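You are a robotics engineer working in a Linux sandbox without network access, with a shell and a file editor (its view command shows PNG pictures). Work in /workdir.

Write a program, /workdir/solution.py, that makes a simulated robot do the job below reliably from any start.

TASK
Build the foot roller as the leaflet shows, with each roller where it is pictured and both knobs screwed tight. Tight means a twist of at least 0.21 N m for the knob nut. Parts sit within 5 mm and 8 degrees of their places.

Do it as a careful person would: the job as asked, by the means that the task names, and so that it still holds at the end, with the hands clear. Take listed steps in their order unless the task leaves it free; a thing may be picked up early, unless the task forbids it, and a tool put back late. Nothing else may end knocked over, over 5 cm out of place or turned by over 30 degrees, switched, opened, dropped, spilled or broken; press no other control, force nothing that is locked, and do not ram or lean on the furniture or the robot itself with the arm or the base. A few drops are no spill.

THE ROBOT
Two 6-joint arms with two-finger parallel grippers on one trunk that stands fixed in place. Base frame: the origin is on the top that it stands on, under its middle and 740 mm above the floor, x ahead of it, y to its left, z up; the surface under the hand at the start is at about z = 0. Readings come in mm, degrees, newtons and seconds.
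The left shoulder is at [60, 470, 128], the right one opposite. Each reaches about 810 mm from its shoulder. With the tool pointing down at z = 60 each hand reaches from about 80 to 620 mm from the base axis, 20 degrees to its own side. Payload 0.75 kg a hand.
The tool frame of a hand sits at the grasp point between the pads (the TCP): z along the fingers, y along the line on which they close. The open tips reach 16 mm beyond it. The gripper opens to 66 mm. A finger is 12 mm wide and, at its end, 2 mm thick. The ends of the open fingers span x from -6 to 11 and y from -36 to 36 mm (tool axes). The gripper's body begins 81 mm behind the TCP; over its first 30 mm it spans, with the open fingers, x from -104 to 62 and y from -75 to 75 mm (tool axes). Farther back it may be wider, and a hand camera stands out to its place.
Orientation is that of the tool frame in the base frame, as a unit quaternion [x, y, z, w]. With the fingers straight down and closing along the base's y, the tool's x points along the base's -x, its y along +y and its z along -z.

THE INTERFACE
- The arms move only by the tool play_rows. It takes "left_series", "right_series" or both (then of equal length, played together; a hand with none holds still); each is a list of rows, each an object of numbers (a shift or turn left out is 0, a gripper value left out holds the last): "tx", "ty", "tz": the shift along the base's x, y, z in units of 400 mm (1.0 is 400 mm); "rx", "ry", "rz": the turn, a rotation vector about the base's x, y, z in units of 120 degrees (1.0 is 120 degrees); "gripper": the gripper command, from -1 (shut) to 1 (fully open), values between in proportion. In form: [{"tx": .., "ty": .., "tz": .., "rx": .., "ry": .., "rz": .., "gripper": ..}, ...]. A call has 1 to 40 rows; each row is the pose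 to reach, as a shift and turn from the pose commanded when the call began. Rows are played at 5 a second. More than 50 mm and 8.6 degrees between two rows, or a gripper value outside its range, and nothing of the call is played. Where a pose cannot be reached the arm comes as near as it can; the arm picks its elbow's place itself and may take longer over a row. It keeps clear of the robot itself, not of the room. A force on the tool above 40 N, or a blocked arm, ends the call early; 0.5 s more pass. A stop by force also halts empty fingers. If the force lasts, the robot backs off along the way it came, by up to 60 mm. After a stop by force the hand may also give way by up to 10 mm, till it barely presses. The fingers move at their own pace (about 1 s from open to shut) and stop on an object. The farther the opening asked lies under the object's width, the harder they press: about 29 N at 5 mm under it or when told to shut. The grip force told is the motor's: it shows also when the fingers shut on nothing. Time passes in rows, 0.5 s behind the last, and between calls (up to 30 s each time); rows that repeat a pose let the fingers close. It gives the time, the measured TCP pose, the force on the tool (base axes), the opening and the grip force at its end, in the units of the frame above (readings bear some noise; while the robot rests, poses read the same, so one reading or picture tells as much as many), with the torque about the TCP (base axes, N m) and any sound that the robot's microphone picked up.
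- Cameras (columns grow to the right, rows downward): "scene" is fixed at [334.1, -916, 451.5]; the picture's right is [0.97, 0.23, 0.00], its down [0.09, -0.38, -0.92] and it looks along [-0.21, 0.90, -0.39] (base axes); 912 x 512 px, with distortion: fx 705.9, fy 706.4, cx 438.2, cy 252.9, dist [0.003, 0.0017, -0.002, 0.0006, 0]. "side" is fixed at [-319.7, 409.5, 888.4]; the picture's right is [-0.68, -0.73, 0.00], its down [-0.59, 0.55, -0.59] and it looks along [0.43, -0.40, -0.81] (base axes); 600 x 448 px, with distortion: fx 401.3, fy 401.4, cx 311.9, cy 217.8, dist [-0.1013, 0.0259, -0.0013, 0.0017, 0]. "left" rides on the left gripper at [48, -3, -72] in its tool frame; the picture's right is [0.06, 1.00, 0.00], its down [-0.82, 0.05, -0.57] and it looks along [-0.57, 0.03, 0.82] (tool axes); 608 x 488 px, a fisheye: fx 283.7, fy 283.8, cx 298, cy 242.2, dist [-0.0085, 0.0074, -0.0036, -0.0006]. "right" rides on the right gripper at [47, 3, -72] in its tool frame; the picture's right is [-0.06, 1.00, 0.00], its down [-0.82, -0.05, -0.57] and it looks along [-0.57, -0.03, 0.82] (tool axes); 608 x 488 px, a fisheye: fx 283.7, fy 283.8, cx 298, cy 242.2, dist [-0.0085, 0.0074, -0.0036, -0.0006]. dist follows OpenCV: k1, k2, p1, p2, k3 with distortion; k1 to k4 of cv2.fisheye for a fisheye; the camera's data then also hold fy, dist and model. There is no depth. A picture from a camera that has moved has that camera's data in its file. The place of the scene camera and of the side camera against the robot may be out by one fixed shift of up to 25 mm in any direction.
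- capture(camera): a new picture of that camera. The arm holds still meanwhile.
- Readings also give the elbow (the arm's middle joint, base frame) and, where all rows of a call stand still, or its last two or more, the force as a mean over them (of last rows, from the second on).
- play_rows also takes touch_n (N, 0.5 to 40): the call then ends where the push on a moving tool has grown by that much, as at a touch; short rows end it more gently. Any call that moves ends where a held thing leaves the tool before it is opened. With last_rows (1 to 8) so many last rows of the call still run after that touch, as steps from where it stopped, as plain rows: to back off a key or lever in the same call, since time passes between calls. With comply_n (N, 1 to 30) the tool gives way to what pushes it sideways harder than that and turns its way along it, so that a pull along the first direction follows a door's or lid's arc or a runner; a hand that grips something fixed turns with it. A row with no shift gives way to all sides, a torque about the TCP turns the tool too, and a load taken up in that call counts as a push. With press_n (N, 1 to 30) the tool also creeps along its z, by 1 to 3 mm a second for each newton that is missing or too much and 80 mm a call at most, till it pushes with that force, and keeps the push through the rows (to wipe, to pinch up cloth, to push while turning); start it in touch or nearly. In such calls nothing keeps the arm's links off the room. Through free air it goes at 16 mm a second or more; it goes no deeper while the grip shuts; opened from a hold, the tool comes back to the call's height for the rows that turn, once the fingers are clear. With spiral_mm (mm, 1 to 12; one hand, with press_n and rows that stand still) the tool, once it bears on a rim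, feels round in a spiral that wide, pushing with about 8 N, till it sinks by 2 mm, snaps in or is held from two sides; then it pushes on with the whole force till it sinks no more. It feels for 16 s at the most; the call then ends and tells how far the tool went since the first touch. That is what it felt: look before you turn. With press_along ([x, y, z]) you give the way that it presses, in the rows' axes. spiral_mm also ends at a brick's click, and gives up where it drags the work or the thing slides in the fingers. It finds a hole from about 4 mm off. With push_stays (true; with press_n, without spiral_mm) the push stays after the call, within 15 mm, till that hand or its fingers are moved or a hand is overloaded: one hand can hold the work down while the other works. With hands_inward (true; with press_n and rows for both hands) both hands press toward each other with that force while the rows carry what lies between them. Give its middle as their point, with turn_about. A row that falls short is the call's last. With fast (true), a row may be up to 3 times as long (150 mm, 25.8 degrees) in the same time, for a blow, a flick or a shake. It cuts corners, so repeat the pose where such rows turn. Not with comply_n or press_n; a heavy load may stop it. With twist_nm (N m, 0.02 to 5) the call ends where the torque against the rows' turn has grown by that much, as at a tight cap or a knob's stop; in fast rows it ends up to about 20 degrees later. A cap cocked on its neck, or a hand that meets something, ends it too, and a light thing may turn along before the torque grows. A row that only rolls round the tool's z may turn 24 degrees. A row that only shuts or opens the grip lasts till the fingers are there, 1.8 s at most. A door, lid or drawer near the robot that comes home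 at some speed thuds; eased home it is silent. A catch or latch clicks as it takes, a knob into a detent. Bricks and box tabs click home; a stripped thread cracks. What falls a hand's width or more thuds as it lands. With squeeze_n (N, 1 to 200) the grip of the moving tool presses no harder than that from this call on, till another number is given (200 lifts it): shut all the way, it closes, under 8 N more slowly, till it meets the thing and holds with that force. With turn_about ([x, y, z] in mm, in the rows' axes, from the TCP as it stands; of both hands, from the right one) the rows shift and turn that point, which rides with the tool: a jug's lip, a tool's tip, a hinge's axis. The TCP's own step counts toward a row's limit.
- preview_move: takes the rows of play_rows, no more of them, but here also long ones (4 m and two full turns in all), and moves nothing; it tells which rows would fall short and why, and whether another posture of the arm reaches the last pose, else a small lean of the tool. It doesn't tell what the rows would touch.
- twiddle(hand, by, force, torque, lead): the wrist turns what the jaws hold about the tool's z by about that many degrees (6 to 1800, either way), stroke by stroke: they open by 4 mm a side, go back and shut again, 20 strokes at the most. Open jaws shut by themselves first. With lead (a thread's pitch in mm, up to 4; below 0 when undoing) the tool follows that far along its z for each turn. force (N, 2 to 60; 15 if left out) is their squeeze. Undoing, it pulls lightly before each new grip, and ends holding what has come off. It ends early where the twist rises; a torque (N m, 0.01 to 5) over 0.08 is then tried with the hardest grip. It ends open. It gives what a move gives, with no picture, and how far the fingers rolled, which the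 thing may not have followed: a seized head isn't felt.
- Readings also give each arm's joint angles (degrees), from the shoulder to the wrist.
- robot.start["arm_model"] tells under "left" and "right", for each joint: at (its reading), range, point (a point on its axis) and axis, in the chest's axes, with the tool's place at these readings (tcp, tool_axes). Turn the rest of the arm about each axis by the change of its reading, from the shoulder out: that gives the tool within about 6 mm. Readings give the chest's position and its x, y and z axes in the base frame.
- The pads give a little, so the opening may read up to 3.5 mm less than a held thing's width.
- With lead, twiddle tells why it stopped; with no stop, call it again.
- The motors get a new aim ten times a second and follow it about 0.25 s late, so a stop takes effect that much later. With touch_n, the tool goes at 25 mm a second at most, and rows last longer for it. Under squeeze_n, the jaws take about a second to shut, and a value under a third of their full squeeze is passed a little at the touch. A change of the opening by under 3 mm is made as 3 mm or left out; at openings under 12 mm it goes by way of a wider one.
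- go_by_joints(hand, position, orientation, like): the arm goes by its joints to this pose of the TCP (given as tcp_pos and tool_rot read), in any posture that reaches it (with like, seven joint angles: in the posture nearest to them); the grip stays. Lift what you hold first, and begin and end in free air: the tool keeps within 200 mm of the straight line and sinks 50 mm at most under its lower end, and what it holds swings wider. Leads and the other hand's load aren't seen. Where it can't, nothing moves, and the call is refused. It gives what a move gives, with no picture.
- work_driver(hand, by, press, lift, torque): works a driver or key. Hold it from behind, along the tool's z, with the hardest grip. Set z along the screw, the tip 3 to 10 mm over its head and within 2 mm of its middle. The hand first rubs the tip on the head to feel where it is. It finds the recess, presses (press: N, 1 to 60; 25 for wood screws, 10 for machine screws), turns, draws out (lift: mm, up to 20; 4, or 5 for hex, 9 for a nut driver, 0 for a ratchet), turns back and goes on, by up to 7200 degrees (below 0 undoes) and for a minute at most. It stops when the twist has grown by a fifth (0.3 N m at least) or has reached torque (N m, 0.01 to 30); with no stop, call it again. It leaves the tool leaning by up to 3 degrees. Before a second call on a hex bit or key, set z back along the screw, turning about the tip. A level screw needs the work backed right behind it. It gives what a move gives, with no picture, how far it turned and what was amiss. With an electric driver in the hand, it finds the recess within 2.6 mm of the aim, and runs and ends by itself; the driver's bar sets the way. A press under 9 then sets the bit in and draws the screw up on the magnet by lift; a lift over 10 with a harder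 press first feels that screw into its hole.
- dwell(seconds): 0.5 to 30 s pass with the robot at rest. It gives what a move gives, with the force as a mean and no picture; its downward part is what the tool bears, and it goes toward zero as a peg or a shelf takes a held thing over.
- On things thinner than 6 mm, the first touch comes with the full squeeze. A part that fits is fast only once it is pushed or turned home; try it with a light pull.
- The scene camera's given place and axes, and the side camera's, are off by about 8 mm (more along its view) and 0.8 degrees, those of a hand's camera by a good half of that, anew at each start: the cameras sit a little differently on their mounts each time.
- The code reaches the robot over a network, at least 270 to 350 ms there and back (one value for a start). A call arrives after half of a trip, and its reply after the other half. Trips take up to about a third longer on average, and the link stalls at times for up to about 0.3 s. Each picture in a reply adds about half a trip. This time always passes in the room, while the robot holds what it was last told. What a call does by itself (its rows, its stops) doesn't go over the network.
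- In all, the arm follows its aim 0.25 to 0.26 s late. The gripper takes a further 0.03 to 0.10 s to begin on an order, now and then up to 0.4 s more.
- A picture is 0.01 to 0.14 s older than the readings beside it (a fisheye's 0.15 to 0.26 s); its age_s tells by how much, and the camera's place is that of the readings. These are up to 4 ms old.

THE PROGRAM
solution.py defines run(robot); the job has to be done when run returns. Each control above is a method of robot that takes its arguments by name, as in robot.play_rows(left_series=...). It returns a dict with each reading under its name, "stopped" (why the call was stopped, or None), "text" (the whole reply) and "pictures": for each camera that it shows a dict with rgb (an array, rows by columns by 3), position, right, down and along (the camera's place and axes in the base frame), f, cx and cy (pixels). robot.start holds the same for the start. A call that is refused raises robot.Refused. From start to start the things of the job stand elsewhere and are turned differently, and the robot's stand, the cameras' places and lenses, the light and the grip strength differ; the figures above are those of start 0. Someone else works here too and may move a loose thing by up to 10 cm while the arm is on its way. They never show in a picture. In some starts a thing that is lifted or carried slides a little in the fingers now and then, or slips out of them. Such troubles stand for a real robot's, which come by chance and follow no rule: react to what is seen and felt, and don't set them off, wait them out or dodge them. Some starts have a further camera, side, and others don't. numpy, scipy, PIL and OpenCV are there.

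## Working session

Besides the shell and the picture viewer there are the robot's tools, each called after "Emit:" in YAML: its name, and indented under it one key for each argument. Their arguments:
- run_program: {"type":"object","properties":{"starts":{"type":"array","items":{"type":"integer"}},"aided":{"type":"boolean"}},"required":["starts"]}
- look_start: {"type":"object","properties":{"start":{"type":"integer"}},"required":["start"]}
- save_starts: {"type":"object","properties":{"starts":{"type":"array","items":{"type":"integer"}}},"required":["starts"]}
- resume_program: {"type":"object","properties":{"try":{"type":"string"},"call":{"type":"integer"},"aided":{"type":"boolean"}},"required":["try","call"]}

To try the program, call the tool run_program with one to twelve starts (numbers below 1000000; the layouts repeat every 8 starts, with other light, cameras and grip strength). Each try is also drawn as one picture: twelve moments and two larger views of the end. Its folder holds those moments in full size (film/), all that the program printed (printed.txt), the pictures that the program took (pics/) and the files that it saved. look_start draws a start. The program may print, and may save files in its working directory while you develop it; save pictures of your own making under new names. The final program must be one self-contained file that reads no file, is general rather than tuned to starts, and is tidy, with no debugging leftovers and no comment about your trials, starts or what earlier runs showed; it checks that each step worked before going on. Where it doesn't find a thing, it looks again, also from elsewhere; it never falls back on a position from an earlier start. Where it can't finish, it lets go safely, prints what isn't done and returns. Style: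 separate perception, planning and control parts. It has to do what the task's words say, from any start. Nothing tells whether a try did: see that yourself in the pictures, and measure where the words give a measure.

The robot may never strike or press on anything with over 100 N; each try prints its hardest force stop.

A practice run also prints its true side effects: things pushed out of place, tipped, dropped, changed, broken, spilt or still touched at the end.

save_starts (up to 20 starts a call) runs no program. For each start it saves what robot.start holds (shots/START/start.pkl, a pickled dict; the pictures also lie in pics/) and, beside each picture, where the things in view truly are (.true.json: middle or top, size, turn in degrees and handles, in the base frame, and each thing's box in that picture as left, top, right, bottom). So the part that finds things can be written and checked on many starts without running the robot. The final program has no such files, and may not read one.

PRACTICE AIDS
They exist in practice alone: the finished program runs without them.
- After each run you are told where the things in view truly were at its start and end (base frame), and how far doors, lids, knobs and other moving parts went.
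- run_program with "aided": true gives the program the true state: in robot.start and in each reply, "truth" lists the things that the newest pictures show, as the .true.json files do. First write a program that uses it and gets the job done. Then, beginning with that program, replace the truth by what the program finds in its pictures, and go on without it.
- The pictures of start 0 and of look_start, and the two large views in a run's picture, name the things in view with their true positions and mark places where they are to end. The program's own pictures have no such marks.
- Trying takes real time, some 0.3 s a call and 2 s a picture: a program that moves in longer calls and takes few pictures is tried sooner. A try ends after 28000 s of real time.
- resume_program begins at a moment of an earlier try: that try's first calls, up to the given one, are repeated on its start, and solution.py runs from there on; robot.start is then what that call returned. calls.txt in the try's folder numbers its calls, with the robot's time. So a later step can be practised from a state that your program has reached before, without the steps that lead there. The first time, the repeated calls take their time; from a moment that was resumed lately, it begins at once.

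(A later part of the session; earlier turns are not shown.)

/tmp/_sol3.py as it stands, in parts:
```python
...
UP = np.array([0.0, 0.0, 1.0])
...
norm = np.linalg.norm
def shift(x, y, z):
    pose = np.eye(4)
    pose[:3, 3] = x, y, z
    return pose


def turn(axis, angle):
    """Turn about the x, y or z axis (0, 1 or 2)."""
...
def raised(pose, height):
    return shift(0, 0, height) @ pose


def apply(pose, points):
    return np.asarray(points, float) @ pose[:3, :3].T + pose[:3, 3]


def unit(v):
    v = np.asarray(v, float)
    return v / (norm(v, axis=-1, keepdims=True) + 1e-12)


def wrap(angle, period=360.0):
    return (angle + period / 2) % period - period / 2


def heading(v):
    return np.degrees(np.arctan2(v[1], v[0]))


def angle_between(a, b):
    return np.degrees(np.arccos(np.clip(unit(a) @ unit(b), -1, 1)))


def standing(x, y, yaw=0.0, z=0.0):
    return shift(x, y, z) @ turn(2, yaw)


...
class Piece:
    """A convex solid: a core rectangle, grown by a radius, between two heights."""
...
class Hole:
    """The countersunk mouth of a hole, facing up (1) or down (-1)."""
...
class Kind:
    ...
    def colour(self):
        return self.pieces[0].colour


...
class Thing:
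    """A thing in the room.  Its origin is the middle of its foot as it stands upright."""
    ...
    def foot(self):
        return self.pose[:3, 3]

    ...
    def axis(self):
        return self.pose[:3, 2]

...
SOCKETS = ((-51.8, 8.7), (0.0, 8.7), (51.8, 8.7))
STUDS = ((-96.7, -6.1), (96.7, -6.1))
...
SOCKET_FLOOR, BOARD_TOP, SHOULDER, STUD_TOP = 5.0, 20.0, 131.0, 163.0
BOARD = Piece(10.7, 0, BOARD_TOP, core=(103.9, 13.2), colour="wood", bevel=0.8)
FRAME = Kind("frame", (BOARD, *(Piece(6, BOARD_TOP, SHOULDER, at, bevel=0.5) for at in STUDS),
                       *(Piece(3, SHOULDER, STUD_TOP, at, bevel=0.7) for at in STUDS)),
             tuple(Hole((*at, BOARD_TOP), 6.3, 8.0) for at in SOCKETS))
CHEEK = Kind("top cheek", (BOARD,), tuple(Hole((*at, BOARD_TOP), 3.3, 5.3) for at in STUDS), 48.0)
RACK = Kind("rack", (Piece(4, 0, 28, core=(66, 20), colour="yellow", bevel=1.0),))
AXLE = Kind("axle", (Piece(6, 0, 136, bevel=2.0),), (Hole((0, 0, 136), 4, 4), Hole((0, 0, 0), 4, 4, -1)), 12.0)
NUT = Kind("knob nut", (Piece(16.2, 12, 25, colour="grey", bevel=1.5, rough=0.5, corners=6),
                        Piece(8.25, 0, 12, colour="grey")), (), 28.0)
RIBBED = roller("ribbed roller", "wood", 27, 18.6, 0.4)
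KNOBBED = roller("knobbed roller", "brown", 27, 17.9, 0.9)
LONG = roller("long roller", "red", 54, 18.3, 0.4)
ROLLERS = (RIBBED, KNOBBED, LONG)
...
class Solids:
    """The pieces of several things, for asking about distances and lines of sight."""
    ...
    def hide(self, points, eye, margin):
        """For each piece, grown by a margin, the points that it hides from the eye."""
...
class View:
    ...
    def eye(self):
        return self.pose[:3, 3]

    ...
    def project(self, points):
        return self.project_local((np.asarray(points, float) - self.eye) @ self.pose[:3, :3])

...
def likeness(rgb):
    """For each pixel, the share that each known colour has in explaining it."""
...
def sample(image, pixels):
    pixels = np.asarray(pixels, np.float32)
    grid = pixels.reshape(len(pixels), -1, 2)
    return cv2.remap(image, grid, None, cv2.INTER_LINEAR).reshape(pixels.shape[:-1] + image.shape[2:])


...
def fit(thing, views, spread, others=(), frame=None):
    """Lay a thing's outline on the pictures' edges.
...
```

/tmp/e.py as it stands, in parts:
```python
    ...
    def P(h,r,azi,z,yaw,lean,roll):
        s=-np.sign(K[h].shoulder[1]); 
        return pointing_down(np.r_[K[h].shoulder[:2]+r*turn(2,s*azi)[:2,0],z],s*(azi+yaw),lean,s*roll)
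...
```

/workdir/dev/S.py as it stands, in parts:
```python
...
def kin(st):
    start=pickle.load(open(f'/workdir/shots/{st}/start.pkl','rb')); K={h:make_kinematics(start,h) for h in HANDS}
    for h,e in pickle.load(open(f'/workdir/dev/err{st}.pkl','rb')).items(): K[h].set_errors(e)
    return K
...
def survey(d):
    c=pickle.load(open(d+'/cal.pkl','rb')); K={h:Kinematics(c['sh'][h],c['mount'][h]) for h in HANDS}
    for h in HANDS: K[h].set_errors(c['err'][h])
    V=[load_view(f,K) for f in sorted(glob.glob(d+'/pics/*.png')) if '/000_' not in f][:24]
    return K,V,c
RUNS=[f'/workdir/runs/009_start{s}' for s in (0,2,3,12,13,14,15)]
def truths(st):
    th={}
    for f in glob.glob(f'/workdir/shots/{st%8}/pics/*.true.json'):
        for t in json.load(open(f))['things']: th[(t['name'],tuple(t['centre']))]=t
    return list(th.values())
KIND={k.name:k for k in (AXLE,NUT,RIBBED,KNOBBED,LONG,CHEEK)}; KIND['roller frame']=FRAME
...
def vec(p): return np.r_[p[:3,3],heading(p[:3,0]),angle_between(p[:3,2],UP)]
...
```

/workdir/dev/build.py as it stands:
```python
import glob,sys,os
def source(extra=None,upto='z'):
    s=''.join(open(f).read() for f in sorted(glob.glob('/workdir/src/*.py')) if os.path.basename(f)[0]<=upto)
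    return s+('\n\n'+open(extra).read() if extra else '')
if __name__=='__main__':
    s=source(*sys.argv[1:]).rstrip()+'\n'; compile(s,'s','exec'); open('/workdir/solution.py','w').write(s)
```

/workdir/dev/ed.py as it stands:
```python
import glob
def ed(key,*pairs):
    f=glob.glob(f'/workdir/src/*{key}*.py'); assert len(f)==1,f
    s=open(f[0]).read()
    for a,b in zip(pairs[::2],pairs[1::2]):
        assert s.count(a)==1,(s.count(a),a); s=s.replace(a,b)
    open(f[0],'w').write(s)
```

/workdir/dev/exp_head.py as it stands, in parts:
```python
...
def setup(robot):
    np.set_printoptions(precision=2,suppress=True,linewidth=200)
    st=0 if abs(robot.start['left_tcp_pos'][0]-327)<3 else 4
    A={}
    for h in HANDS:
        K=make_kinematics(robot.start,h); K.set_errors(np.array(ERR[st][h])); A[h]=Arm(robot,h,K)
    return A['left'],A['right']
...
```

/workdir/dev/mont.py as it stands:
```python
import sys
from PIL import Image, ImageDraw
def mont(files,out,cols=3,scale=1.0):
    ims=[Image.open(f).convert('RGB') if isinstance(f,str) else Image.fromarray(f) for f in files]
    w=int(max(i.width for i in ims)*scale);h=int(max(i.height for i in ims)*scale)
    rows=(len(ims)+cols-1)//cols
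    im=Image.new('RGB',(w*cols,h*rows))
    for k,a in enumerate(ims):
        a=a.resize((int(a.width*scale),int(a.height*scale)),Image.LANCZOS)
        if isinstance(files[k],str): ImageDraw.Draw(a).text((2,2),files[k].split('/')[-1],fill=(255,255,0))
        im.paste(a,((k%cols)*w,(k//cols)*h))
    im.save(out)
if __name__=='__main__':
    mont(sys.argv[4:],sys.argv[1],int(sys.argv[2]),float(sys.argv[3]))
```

View /tmp/m.png

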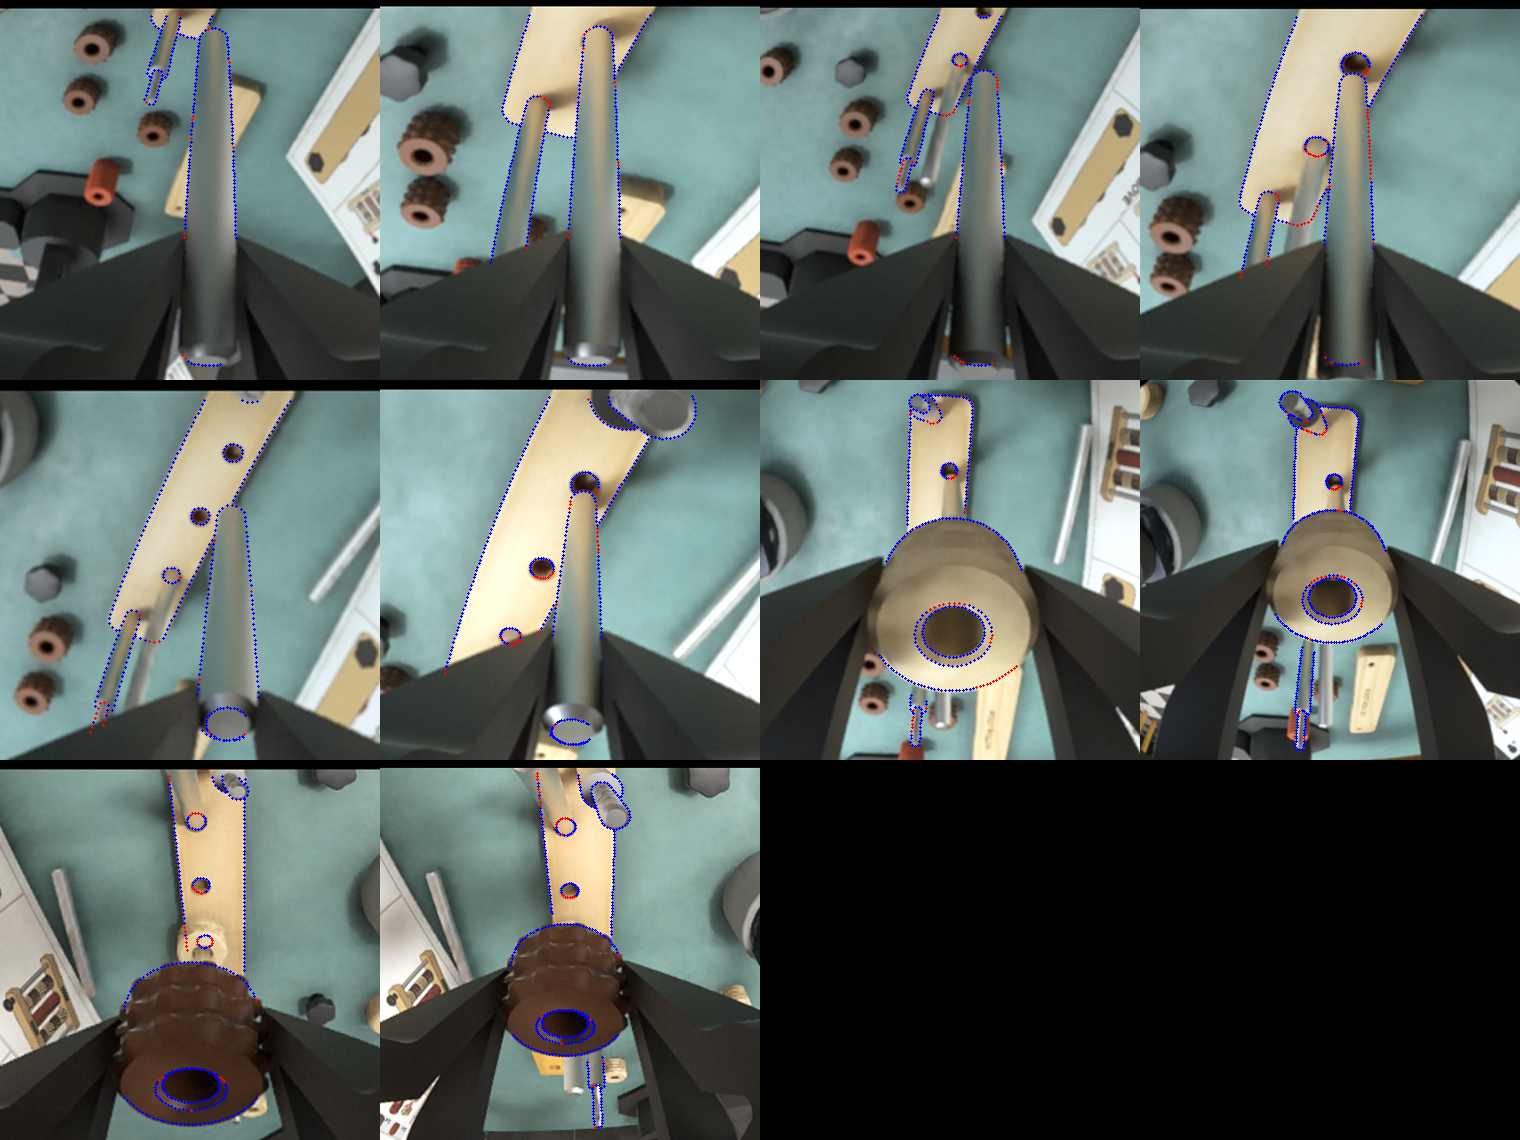

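```bash
cd /workdir/dev; python3 - <<'E'
from S import *
ims=[]; rng=np.random.default_rng(0)
for d in RUNS:
    K,V,c=survey(d); P=c['places']; P=P[(P[:,2]>35)&(P[:,2]<260)&(abs(P[:,1])<400)&((P[:,0]>330)|(P[:,0]<-80))&(abs(P[:,0]-150)<550)]
    best=None
    for _ in range(500):
        a=P[rng.choice(len(P),3,replace=False)]; n=unit(np.cross(a[1]-a[0],a[2]-a[0])); i=abs((P-a[0])@n)<2
        if best is None or i.sum()>best.sum(): best=i
    Q=P[best]; m=Q.mean(0); n=np.linalg.svd(Q-m)[2][2]; n*=np.sign(n[2]); ex=unit(np.cross(UP,n)); ey=np.cross(n,ex); o=m-ey*m[2]/ey[2]+ey*150
    a,b=np.meshgrid(np.arange(-270,270,.72),np.arange(170,-160,-.72)); G=o+a[...,None]*ex+b[...,None]*ey
    acc=0;ws=1e-30
    for v in V:
        u=v.project(G).astype(np.float32); im=cv2.remap(v.rgb,u,None,cv2.INTER_CUBIC).astype(np.float32); r=v.eye-G; dist=norm(r,axis=-1)
        w=(cv2.remap(v.free,u,None,0)*np.clip(r@n,0,None)/dist**3*1e5)**5*(cv2.blur(im.mean(-1),(25,25))/255)**10; acc=acc+im*w[...,None]; ws=ws+w
    im=(acc/ws[...,None]).astype(np.uint8); wh=(im[...,0]>200)&(im[...,0].astype(int)-im[...,1]>-8)
    print(d[-7:],len(Q),'slope',angle_between(n,UP).round(1),'yaw',heading(ex).round(1),'o',o,'width',np.median(wh[330:420].sum(1))*.72)
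    ims.append((255*(im/255.)**1.8).astype(np.uint8))
mont(ims,'/tmp/m.png',2,1)
E
```

```text
_start0 326 slope 60.1 yaw -88.2 o [385.64 -22.68 130.07] width 349.91999999999996
_start2 80 slope 7.3 yaw -4.1 o [-100.82 -654.57   18.99] width 0.0
_start3 410 slope 59.9 yaw -82.8 o [422.2  -68.13 129.79] width 218.16
start12 391 slope 60.2 yaw -82.3 o [428.13 -63.62 130.13] width 369.0
start13 72 slope 1.7 yaw -48.5 o [-2128.86 -1725.34     4.4 ] width 0.0
start14 335 slope 60.0 yaw -94.9 o [410.41 115.92 129.97] width 141.84
start15 229 slope 60.4 yaw -94.7 o [462.64 -13.55 130.45] width 384.84
```

View /tmp/m.png

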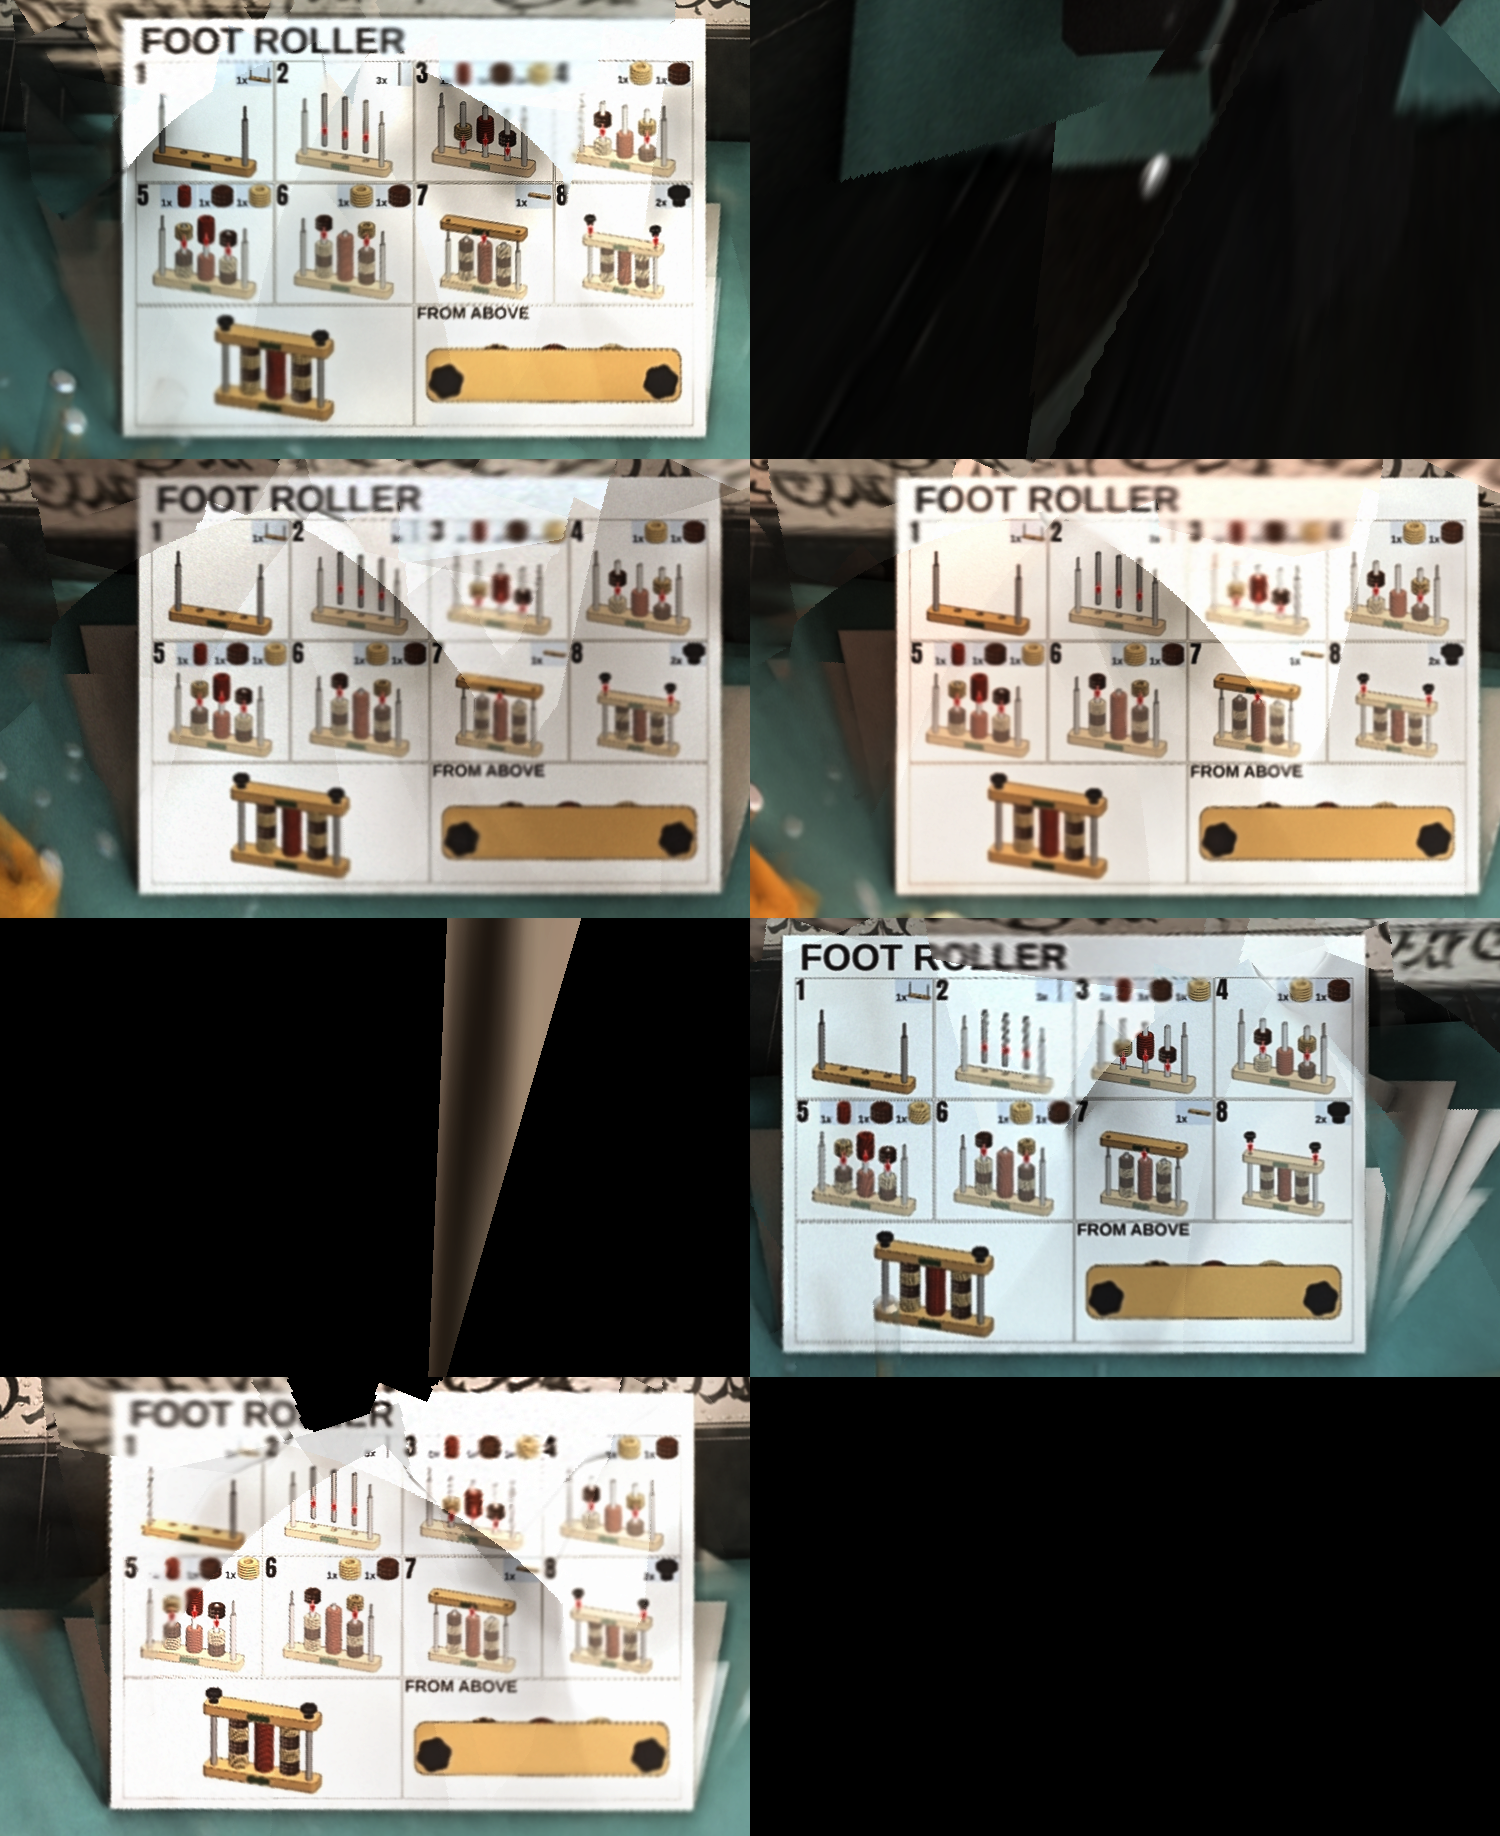

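```bash
cd /workdir/dev; python3 - <<'E'
from ed import ed
ed('b_parts','''    width: float = 0.0

''','''    width: float = 0.0
    tumbles: tuple = ()

''','''class Kind:
''','''class Kind:
    """A kind of thing: its width in the grip, and the turns (axis, angle) that it may fall over by."""

''',"8.1, -1)), 37.0)","8.1, -1)), 37.0, ((1, 90),))",
'''CHEEK = Kind("top cheek", (BOARD,), tuple(Hole((*at, BOARD_TOP), 3.3, 5.3) for at in STUDS), 48.0)''',
'''CHEEK = Kind("top cheek", (BOARD,), (*(Hole((*at, BOARD_TOP), 3.3, 5.3) for at in STUDS),
                                     *(Hole((*at, 0), 3.3, 5.3, -1) for at in STUDS),
                                     *(Hole((*at, 0), 6.3, 8.0, -1) for at in SOCKETS)),
             48.0, ((0, 180), (0, 90), (0, -90)))''',
'''(Hole((0, 0, 136), 4, 4), Hole((0, 0, 0), 4, 4, -1)), 12.0)''','''(Hole((0, 0, 136), 4, 4), Hole((0, 0, 0), 4, 4, -1)),
            12.0, ((1, 90),))''',
'''Piece(16.2, 12, 25, colour="grey", bevel=1.5''','''Piece(16.5, 12, 25.4, colour="grey", bevel=2.2''',
'''(), 28.0)''','''(), 28.0, ((1, 180), (1, 90), (1, 64)))''',
"ROLLERS = (RIBBED, KNOBBED, LONG)\n",'''ROLLERS = (RIBBED, KNOBBED, LONG)
LEAFLET = Kind("leaflet", (Piece(0.5, -1, 0, (0, 149), (209.5, 148.5), rough=0.5, corners=4),))
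LEAFLET_SLOPE = 60.0
LAID_OUT = {FRAME: 1, RACK: 1, CHEEK: 1, RIBBED: 4, KNOBBED: 4, LONG: 2, NUT: 2}
''')
E
cat > ../src/f_find.py <<'E'
# ======================================================================================
# Perception: finding things on the table
# ======================================================================================

CELL = 3.0
WELL_SEEN = 0.47


def best_views(views, point, count):
    """The nearest views that have this point in free sight."""
    views = [v for v in views if sample(v.free, v.project(point)[None])[0]]
    return sorted(views, key=lambda v: norm(v.eye - point))[:count]


def resting(kind, axis=0, angle=0.0):
    """Pose of a thing that lies on the table, turned so, with its middle over the origin."""
    if kind is LEAFLET:
        return turn(0, LEAFLET_SLOPE)
    pose = turn(axis, angle) @ shift(0, 0, -kind.height / 2)
    return raised(pose, -min(apply(pose, piece.points)[:, 2].min() for piece in kind.pieces))


def colour_share(thing, views, others):
    """How much of what the pictures show inside a thing's main piece has that piece's colour."""
    piece = thing.kind.pieces[0]
    middle = piece.points.mean(0)
    points = apply(thing.pose, middle + (piece.points - middle) * 0.7)
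    others = [other for other in others if other is not thing]
    shares = []
    for view in views:
        pixels = view.project(points)
        seen = sample(view.free, pixels) > 0
        if others:
            seen &= ~Solids(others).hide(points, view.eye, -1.0).any(0)
        colours = likeness(sample(view.rgb, pixels))
        shares.extend((1 - colours["table"] if piece.colour == "steel" else colours[piece.colour])[seen])
    return np.mean(shares) if shares else 0.0


class Overhead:
    """The table from above, pieced together from several views."""

    def __init__(self, views):
        self.views, self.levels = views, {}
        self.grid = np.stack(np.meshgrid(np.arange(-260, 560, CELL), np.arange(-620, 620, CELL),
                                         indexing="ij"), axis=-1).astype(np.float32)

    def colours(self, z):
        """Likeness maps of the median colour on a level plane near height z."""
        z = min((4, 22, 46), key=lambda level: abs(level - z))
        if z not in self.levels:
            points = np.dstack([self.grid, np.full(self.grid.shape[:2], z)])
            stack = np.full((len(self.views),) + points.shape, 255, np.uint8)
            count = np.zeros(points.shape[:2], int)
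            for layer, view in zip(stack, self.views):
                pixels = view.project(points)
                seen = (sample(view.free, pixels) > 0) & (norm(points - view.eye, axis=2) < 1.8 * view.eye[2])
                layer[seen] = sample(view.rgb, pixels)[seen]
                count += seen
            median = np.take_along_axis(np.sort(stack, axis=0), count[None, ..., None] // 2, axis=0)[0]
            self.levels[z] = {name: share * (count > 0) for name, share in likeness(median).items()}
        return self.levels[z]

    def guesses(self, kind, rest, count, taken, around=None):
        """Poses at which a patch of the kind's colour has the shape of its main piece."""
        piece = kind.pieces[0]
        corners = apply(rest, piece.points)
        level = 4.0 if kind is LEAFLET else corners[:, 2].mean()
        share = self.colours(1.7 * level)[piece.colour].astype(np.float32)
        size = int(norm(corners[:, :2], axis=1).max() / CELL) + 5
        patch = np.dstack([*np.mgrid[-size:size + 1, -size:size + 1] * CELL, np.full((2 * size + 1,) * 2, level)])
        is_round = piece.core == (0, 0) and abs(rest[2, 2]) > 0.9
        yaws = [0.0] if is_round else np.linspace(0, 180, 6 + size // 2, endpoint=False)
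        scores = []
        for yaw in yaws:
            solid = Solids([Thing(Kind("", (piece,)), turn(2, yaw) @ rest)])
            distance = solid.distance(patch.reshape(-1, 3)).reshape(patch.shape[:2])
            inside, ring = distance < 1.5, (distance > 5) & (distance < 11)
            scores.append(cv2.filter2D(share, -1, inside / inside.sum() - ring / ring.sum()))
        best = np.max(scores, axis=0)
        peaks = np.argwhere((best == ndimage.maximum_filter(best, 9)) & (best > 0.12))
        poses = []
        for i, j in sorted(peaks, key=lambda peak: -best[tuple(peak)]):
            spot = np.r_[self.grid[i, j], level]
            if len(poses) == count:
                break
            if ((around is None or norm(spot[:2] - around[0][:2]) < around[1])
                    and not (taken and Solids(taken).distance(spot[None])[0] < 4)):
                poses.append(standing(*spot[:2], yaws[np.argmax([s[i, j] for s in scores])]))
        flips = (0,) if is_round or kind in ROLLERS + (AXLE, RACK) else (0, 180)
        return [pose @ turn(2, flip) @ rest for pose in poses for flip in flips]

    def find(self, kinds, known, fallen=False, around=None):
        """Things of these kinds that are not known yet, the best borne out first."""
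        found = []
        for kind, wanted in kinds.items():
            for tumble in ((0, 0),) * (kind is not AXLE) + kind.tumbles * fallen:
                for pose in self.guesses(kind, resting(kind, *tumble), wanted + 3, known, around):
                    thing = Thing(kind, pose)
                    found.append((self.confirm(thing, known), thing))
        chosen = []
        for support, thing in sorted(found, key=lambda pair: -pair[0]):
            core = apply(thing.pose, thing.kind.pieces[0].points.mean(0))
            if (support > WELL_SEEN and sum(t.kind is thing.kind for t in chosen) < kinds[thing.kind]
                    and not (chosen and Solids(chosen).distance(core[None])[0] < 8)):
                chosen.append(thing)
        return chosen

    def confirm(self, thing, known):
        """Fit a guessed thing to the views that show it best; gives the support."""
        views = best_views(self.views, apply(thing.pose, thing.kind.pieces[0].points.mean(0)), 7)
        spin = np.degrees(6 / norm(thing.kind.pieces[0].points, axis=1).max())
        if thing.kind in ROLLERS and thing.axis[2] > 0.9:
            spin = 0.0
        for share in (1.0, 0.4):
            result = fit(thing, views, np.multiply((4, 4, 1.2, 0, 0, spin), share), known)
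            thing.pose = result.pose
        return result.support * (result.count > 30) * (colour_share(thing, views, known) > 0.35)


E
python3 - <<'E'
from S import *
for st in range(16):
    s=pickle.load(open(f'/workdir/shots/{st}/start.pkl','rb')); print(np.round(s['left_tcp_pos']),np.round(s['right_tcp_pos']),end='; ' if st%4<3 else '\n')
oc=Overhead.confirm; LG=[]
def c2(s,t,k):
    r=oc(s,t,k); LG.append((t,r)); return r
Overhead.confirm=c2
for d in RUNS:
    K,V,c=survey(d); st=int(d.split('start')[1]); t0=time.time(); O=Overhead(V); LG.clear()
    known=O.find({LEAFLET:1},[]); t1=time.time(); known+=O.find(LAID_OUT,known); sup={id(t):r for t,r in LG}
    bad=[th['name'] for th in truths(st) if th['name']!='axle' and not any(t.kind is KIND[th['name']] and norm(t.foot[:2]-th['centre'][:2])<10 and (t.kind not in(FRAME,CHEEK) or abs(wrap(vec(t.pose)[3]-th['yaw']))<2) for t in known)]
    print(st,len(known),'missing',bad,'t',round(t1-t0,1),round(time.time()-t1,1),[vec(t.pose) for t in known if t.kind is LEAFLET])
    print('   ',' '.join(f"{k.name[:7]}:{min([sup[id(t)] for t in known if t.kind is k]+[9]):.2f}/{max([r for t,r in LG if t.kind is k and t not in known]+[0]):.2f}" for k in [LEAFLET,*LAID_OUT]))
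E
```

```text
[327. 260. 242.] [ 396. -471.  238.]; [286. 209. 297.] [289. -26. 240.]; [288.  34. 239.] [ 429. -366.  242.]; [408. 314. 242.] [ 396. -471.  238.]
[284. 211. 297.] [ 397. -470.  294.]; [349.  62. 240.] [ 380. -282.  263.]; [261. 327. 360.] [ 396. -470.  205.]; [342. 242. 242.] [348. -65. 239.]
[324. 265. 292.] [ 397. -471.  287.]; [305. 180. 293.] [346. -75. 240.]; [351.  48. 239.] [ 354. -329.  288.]; [352. 225. 242.] [ 396. -471.  237.]
[295. 297. 333.] [ 300. -470.  326.]; [348.  70. 240.] [ 353. -226.  242.]; [265. 403. 288.] [ 396. -470.  205.]; [295. 197. 278.] [ 337. -107.  240.]
0 16 missing [] t 1.9 6.1 [array([314.42, -52.89,   6.76, -88.16,  60.  ])]
    leaflet:0.86/0.58 frame:0.74/0.47 rack:0.64/0.22 top che:0.75/0.68 ribbed :0.74/0.00 knobbed:0.70/0.00 long ro:0.78/0.00 knob nu:0.60/0.17
2 16 missing [] t 1.6 6.1 [array([-66.32,  77.93,   3.86,  88.81,  60.  ])]
    leaflet:0.81/0.56 frame:0.62/0.46 rack:0.69/0.28 top che:0.76/0.68 ribbed :0.75/0.37 knobbed:0.69/0.00 long ro:0.76/0.00 knob nu:0.63/0.16
3 16 missing [] t 1.7 6.5 [array([ 355.74, -115.84,    6.86,  -82.68,   60.  ])]
    leaflet:0.82/0.55 frame:0.68/0.47 rack:0.67/0.28 top che:0.77/0.69 ribbed :0.74/0.27 knobbed:0.70/0.00 long ro:0.75/0.00 knob nu:0.67/0.16
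12 16 missing [] t 1.8 6.4 [array([ 362.87, -117.61,    7.01,  -82.24,   60.  ])]
    leaflet:0.81/0.61 frame:0.70/0.47 rack:0.71/0.27 top che:0.78/0.70 ribbed :0.72/0.23 knobbed:0.74/0.00 long ro:0.83/0.00 knob nu:0.67/0.16
13 16 missing [] t 1.5 6.9 [array([-116.54,  104.36,    4.72,   91.76,   60.  ])]
    leaflet:0.78/0.62 frame:0.69/0.46 rack:0.68/0.29 top che:0.79/0.70 ribbed :0.72/0.17 knobbed:0.71/0.00 long ro:0.78/0.00 knob nu:0.74/0.17
14 16 missing [] t 1.6 6.9 [array([342.08, 158.81,   7.5 , -94.91,  60.  ])]
    leaflet:0.81/0.56 frame:0.75/0.46 rack:0.70/0.22 top che:0.81/0.72 ribbed :0.74/0.18 knobbed:0.72/0.00 long ro:0.75/0.00 knob nu:0.67/0.27
15 16 missing [] t 1.8 6.2 [array([391.38, -26.63,   7.64, -94.82,  60.  ])]
    leaflet:0.85/0.64 frame:0.74/0.48 rack:0.62/0.21 top che:0.74/0.71 ribbed :0.67/0.24 knobbed:0.67/0.00 long ro:0.69/0.00 knob nu:0.69/0.17
```

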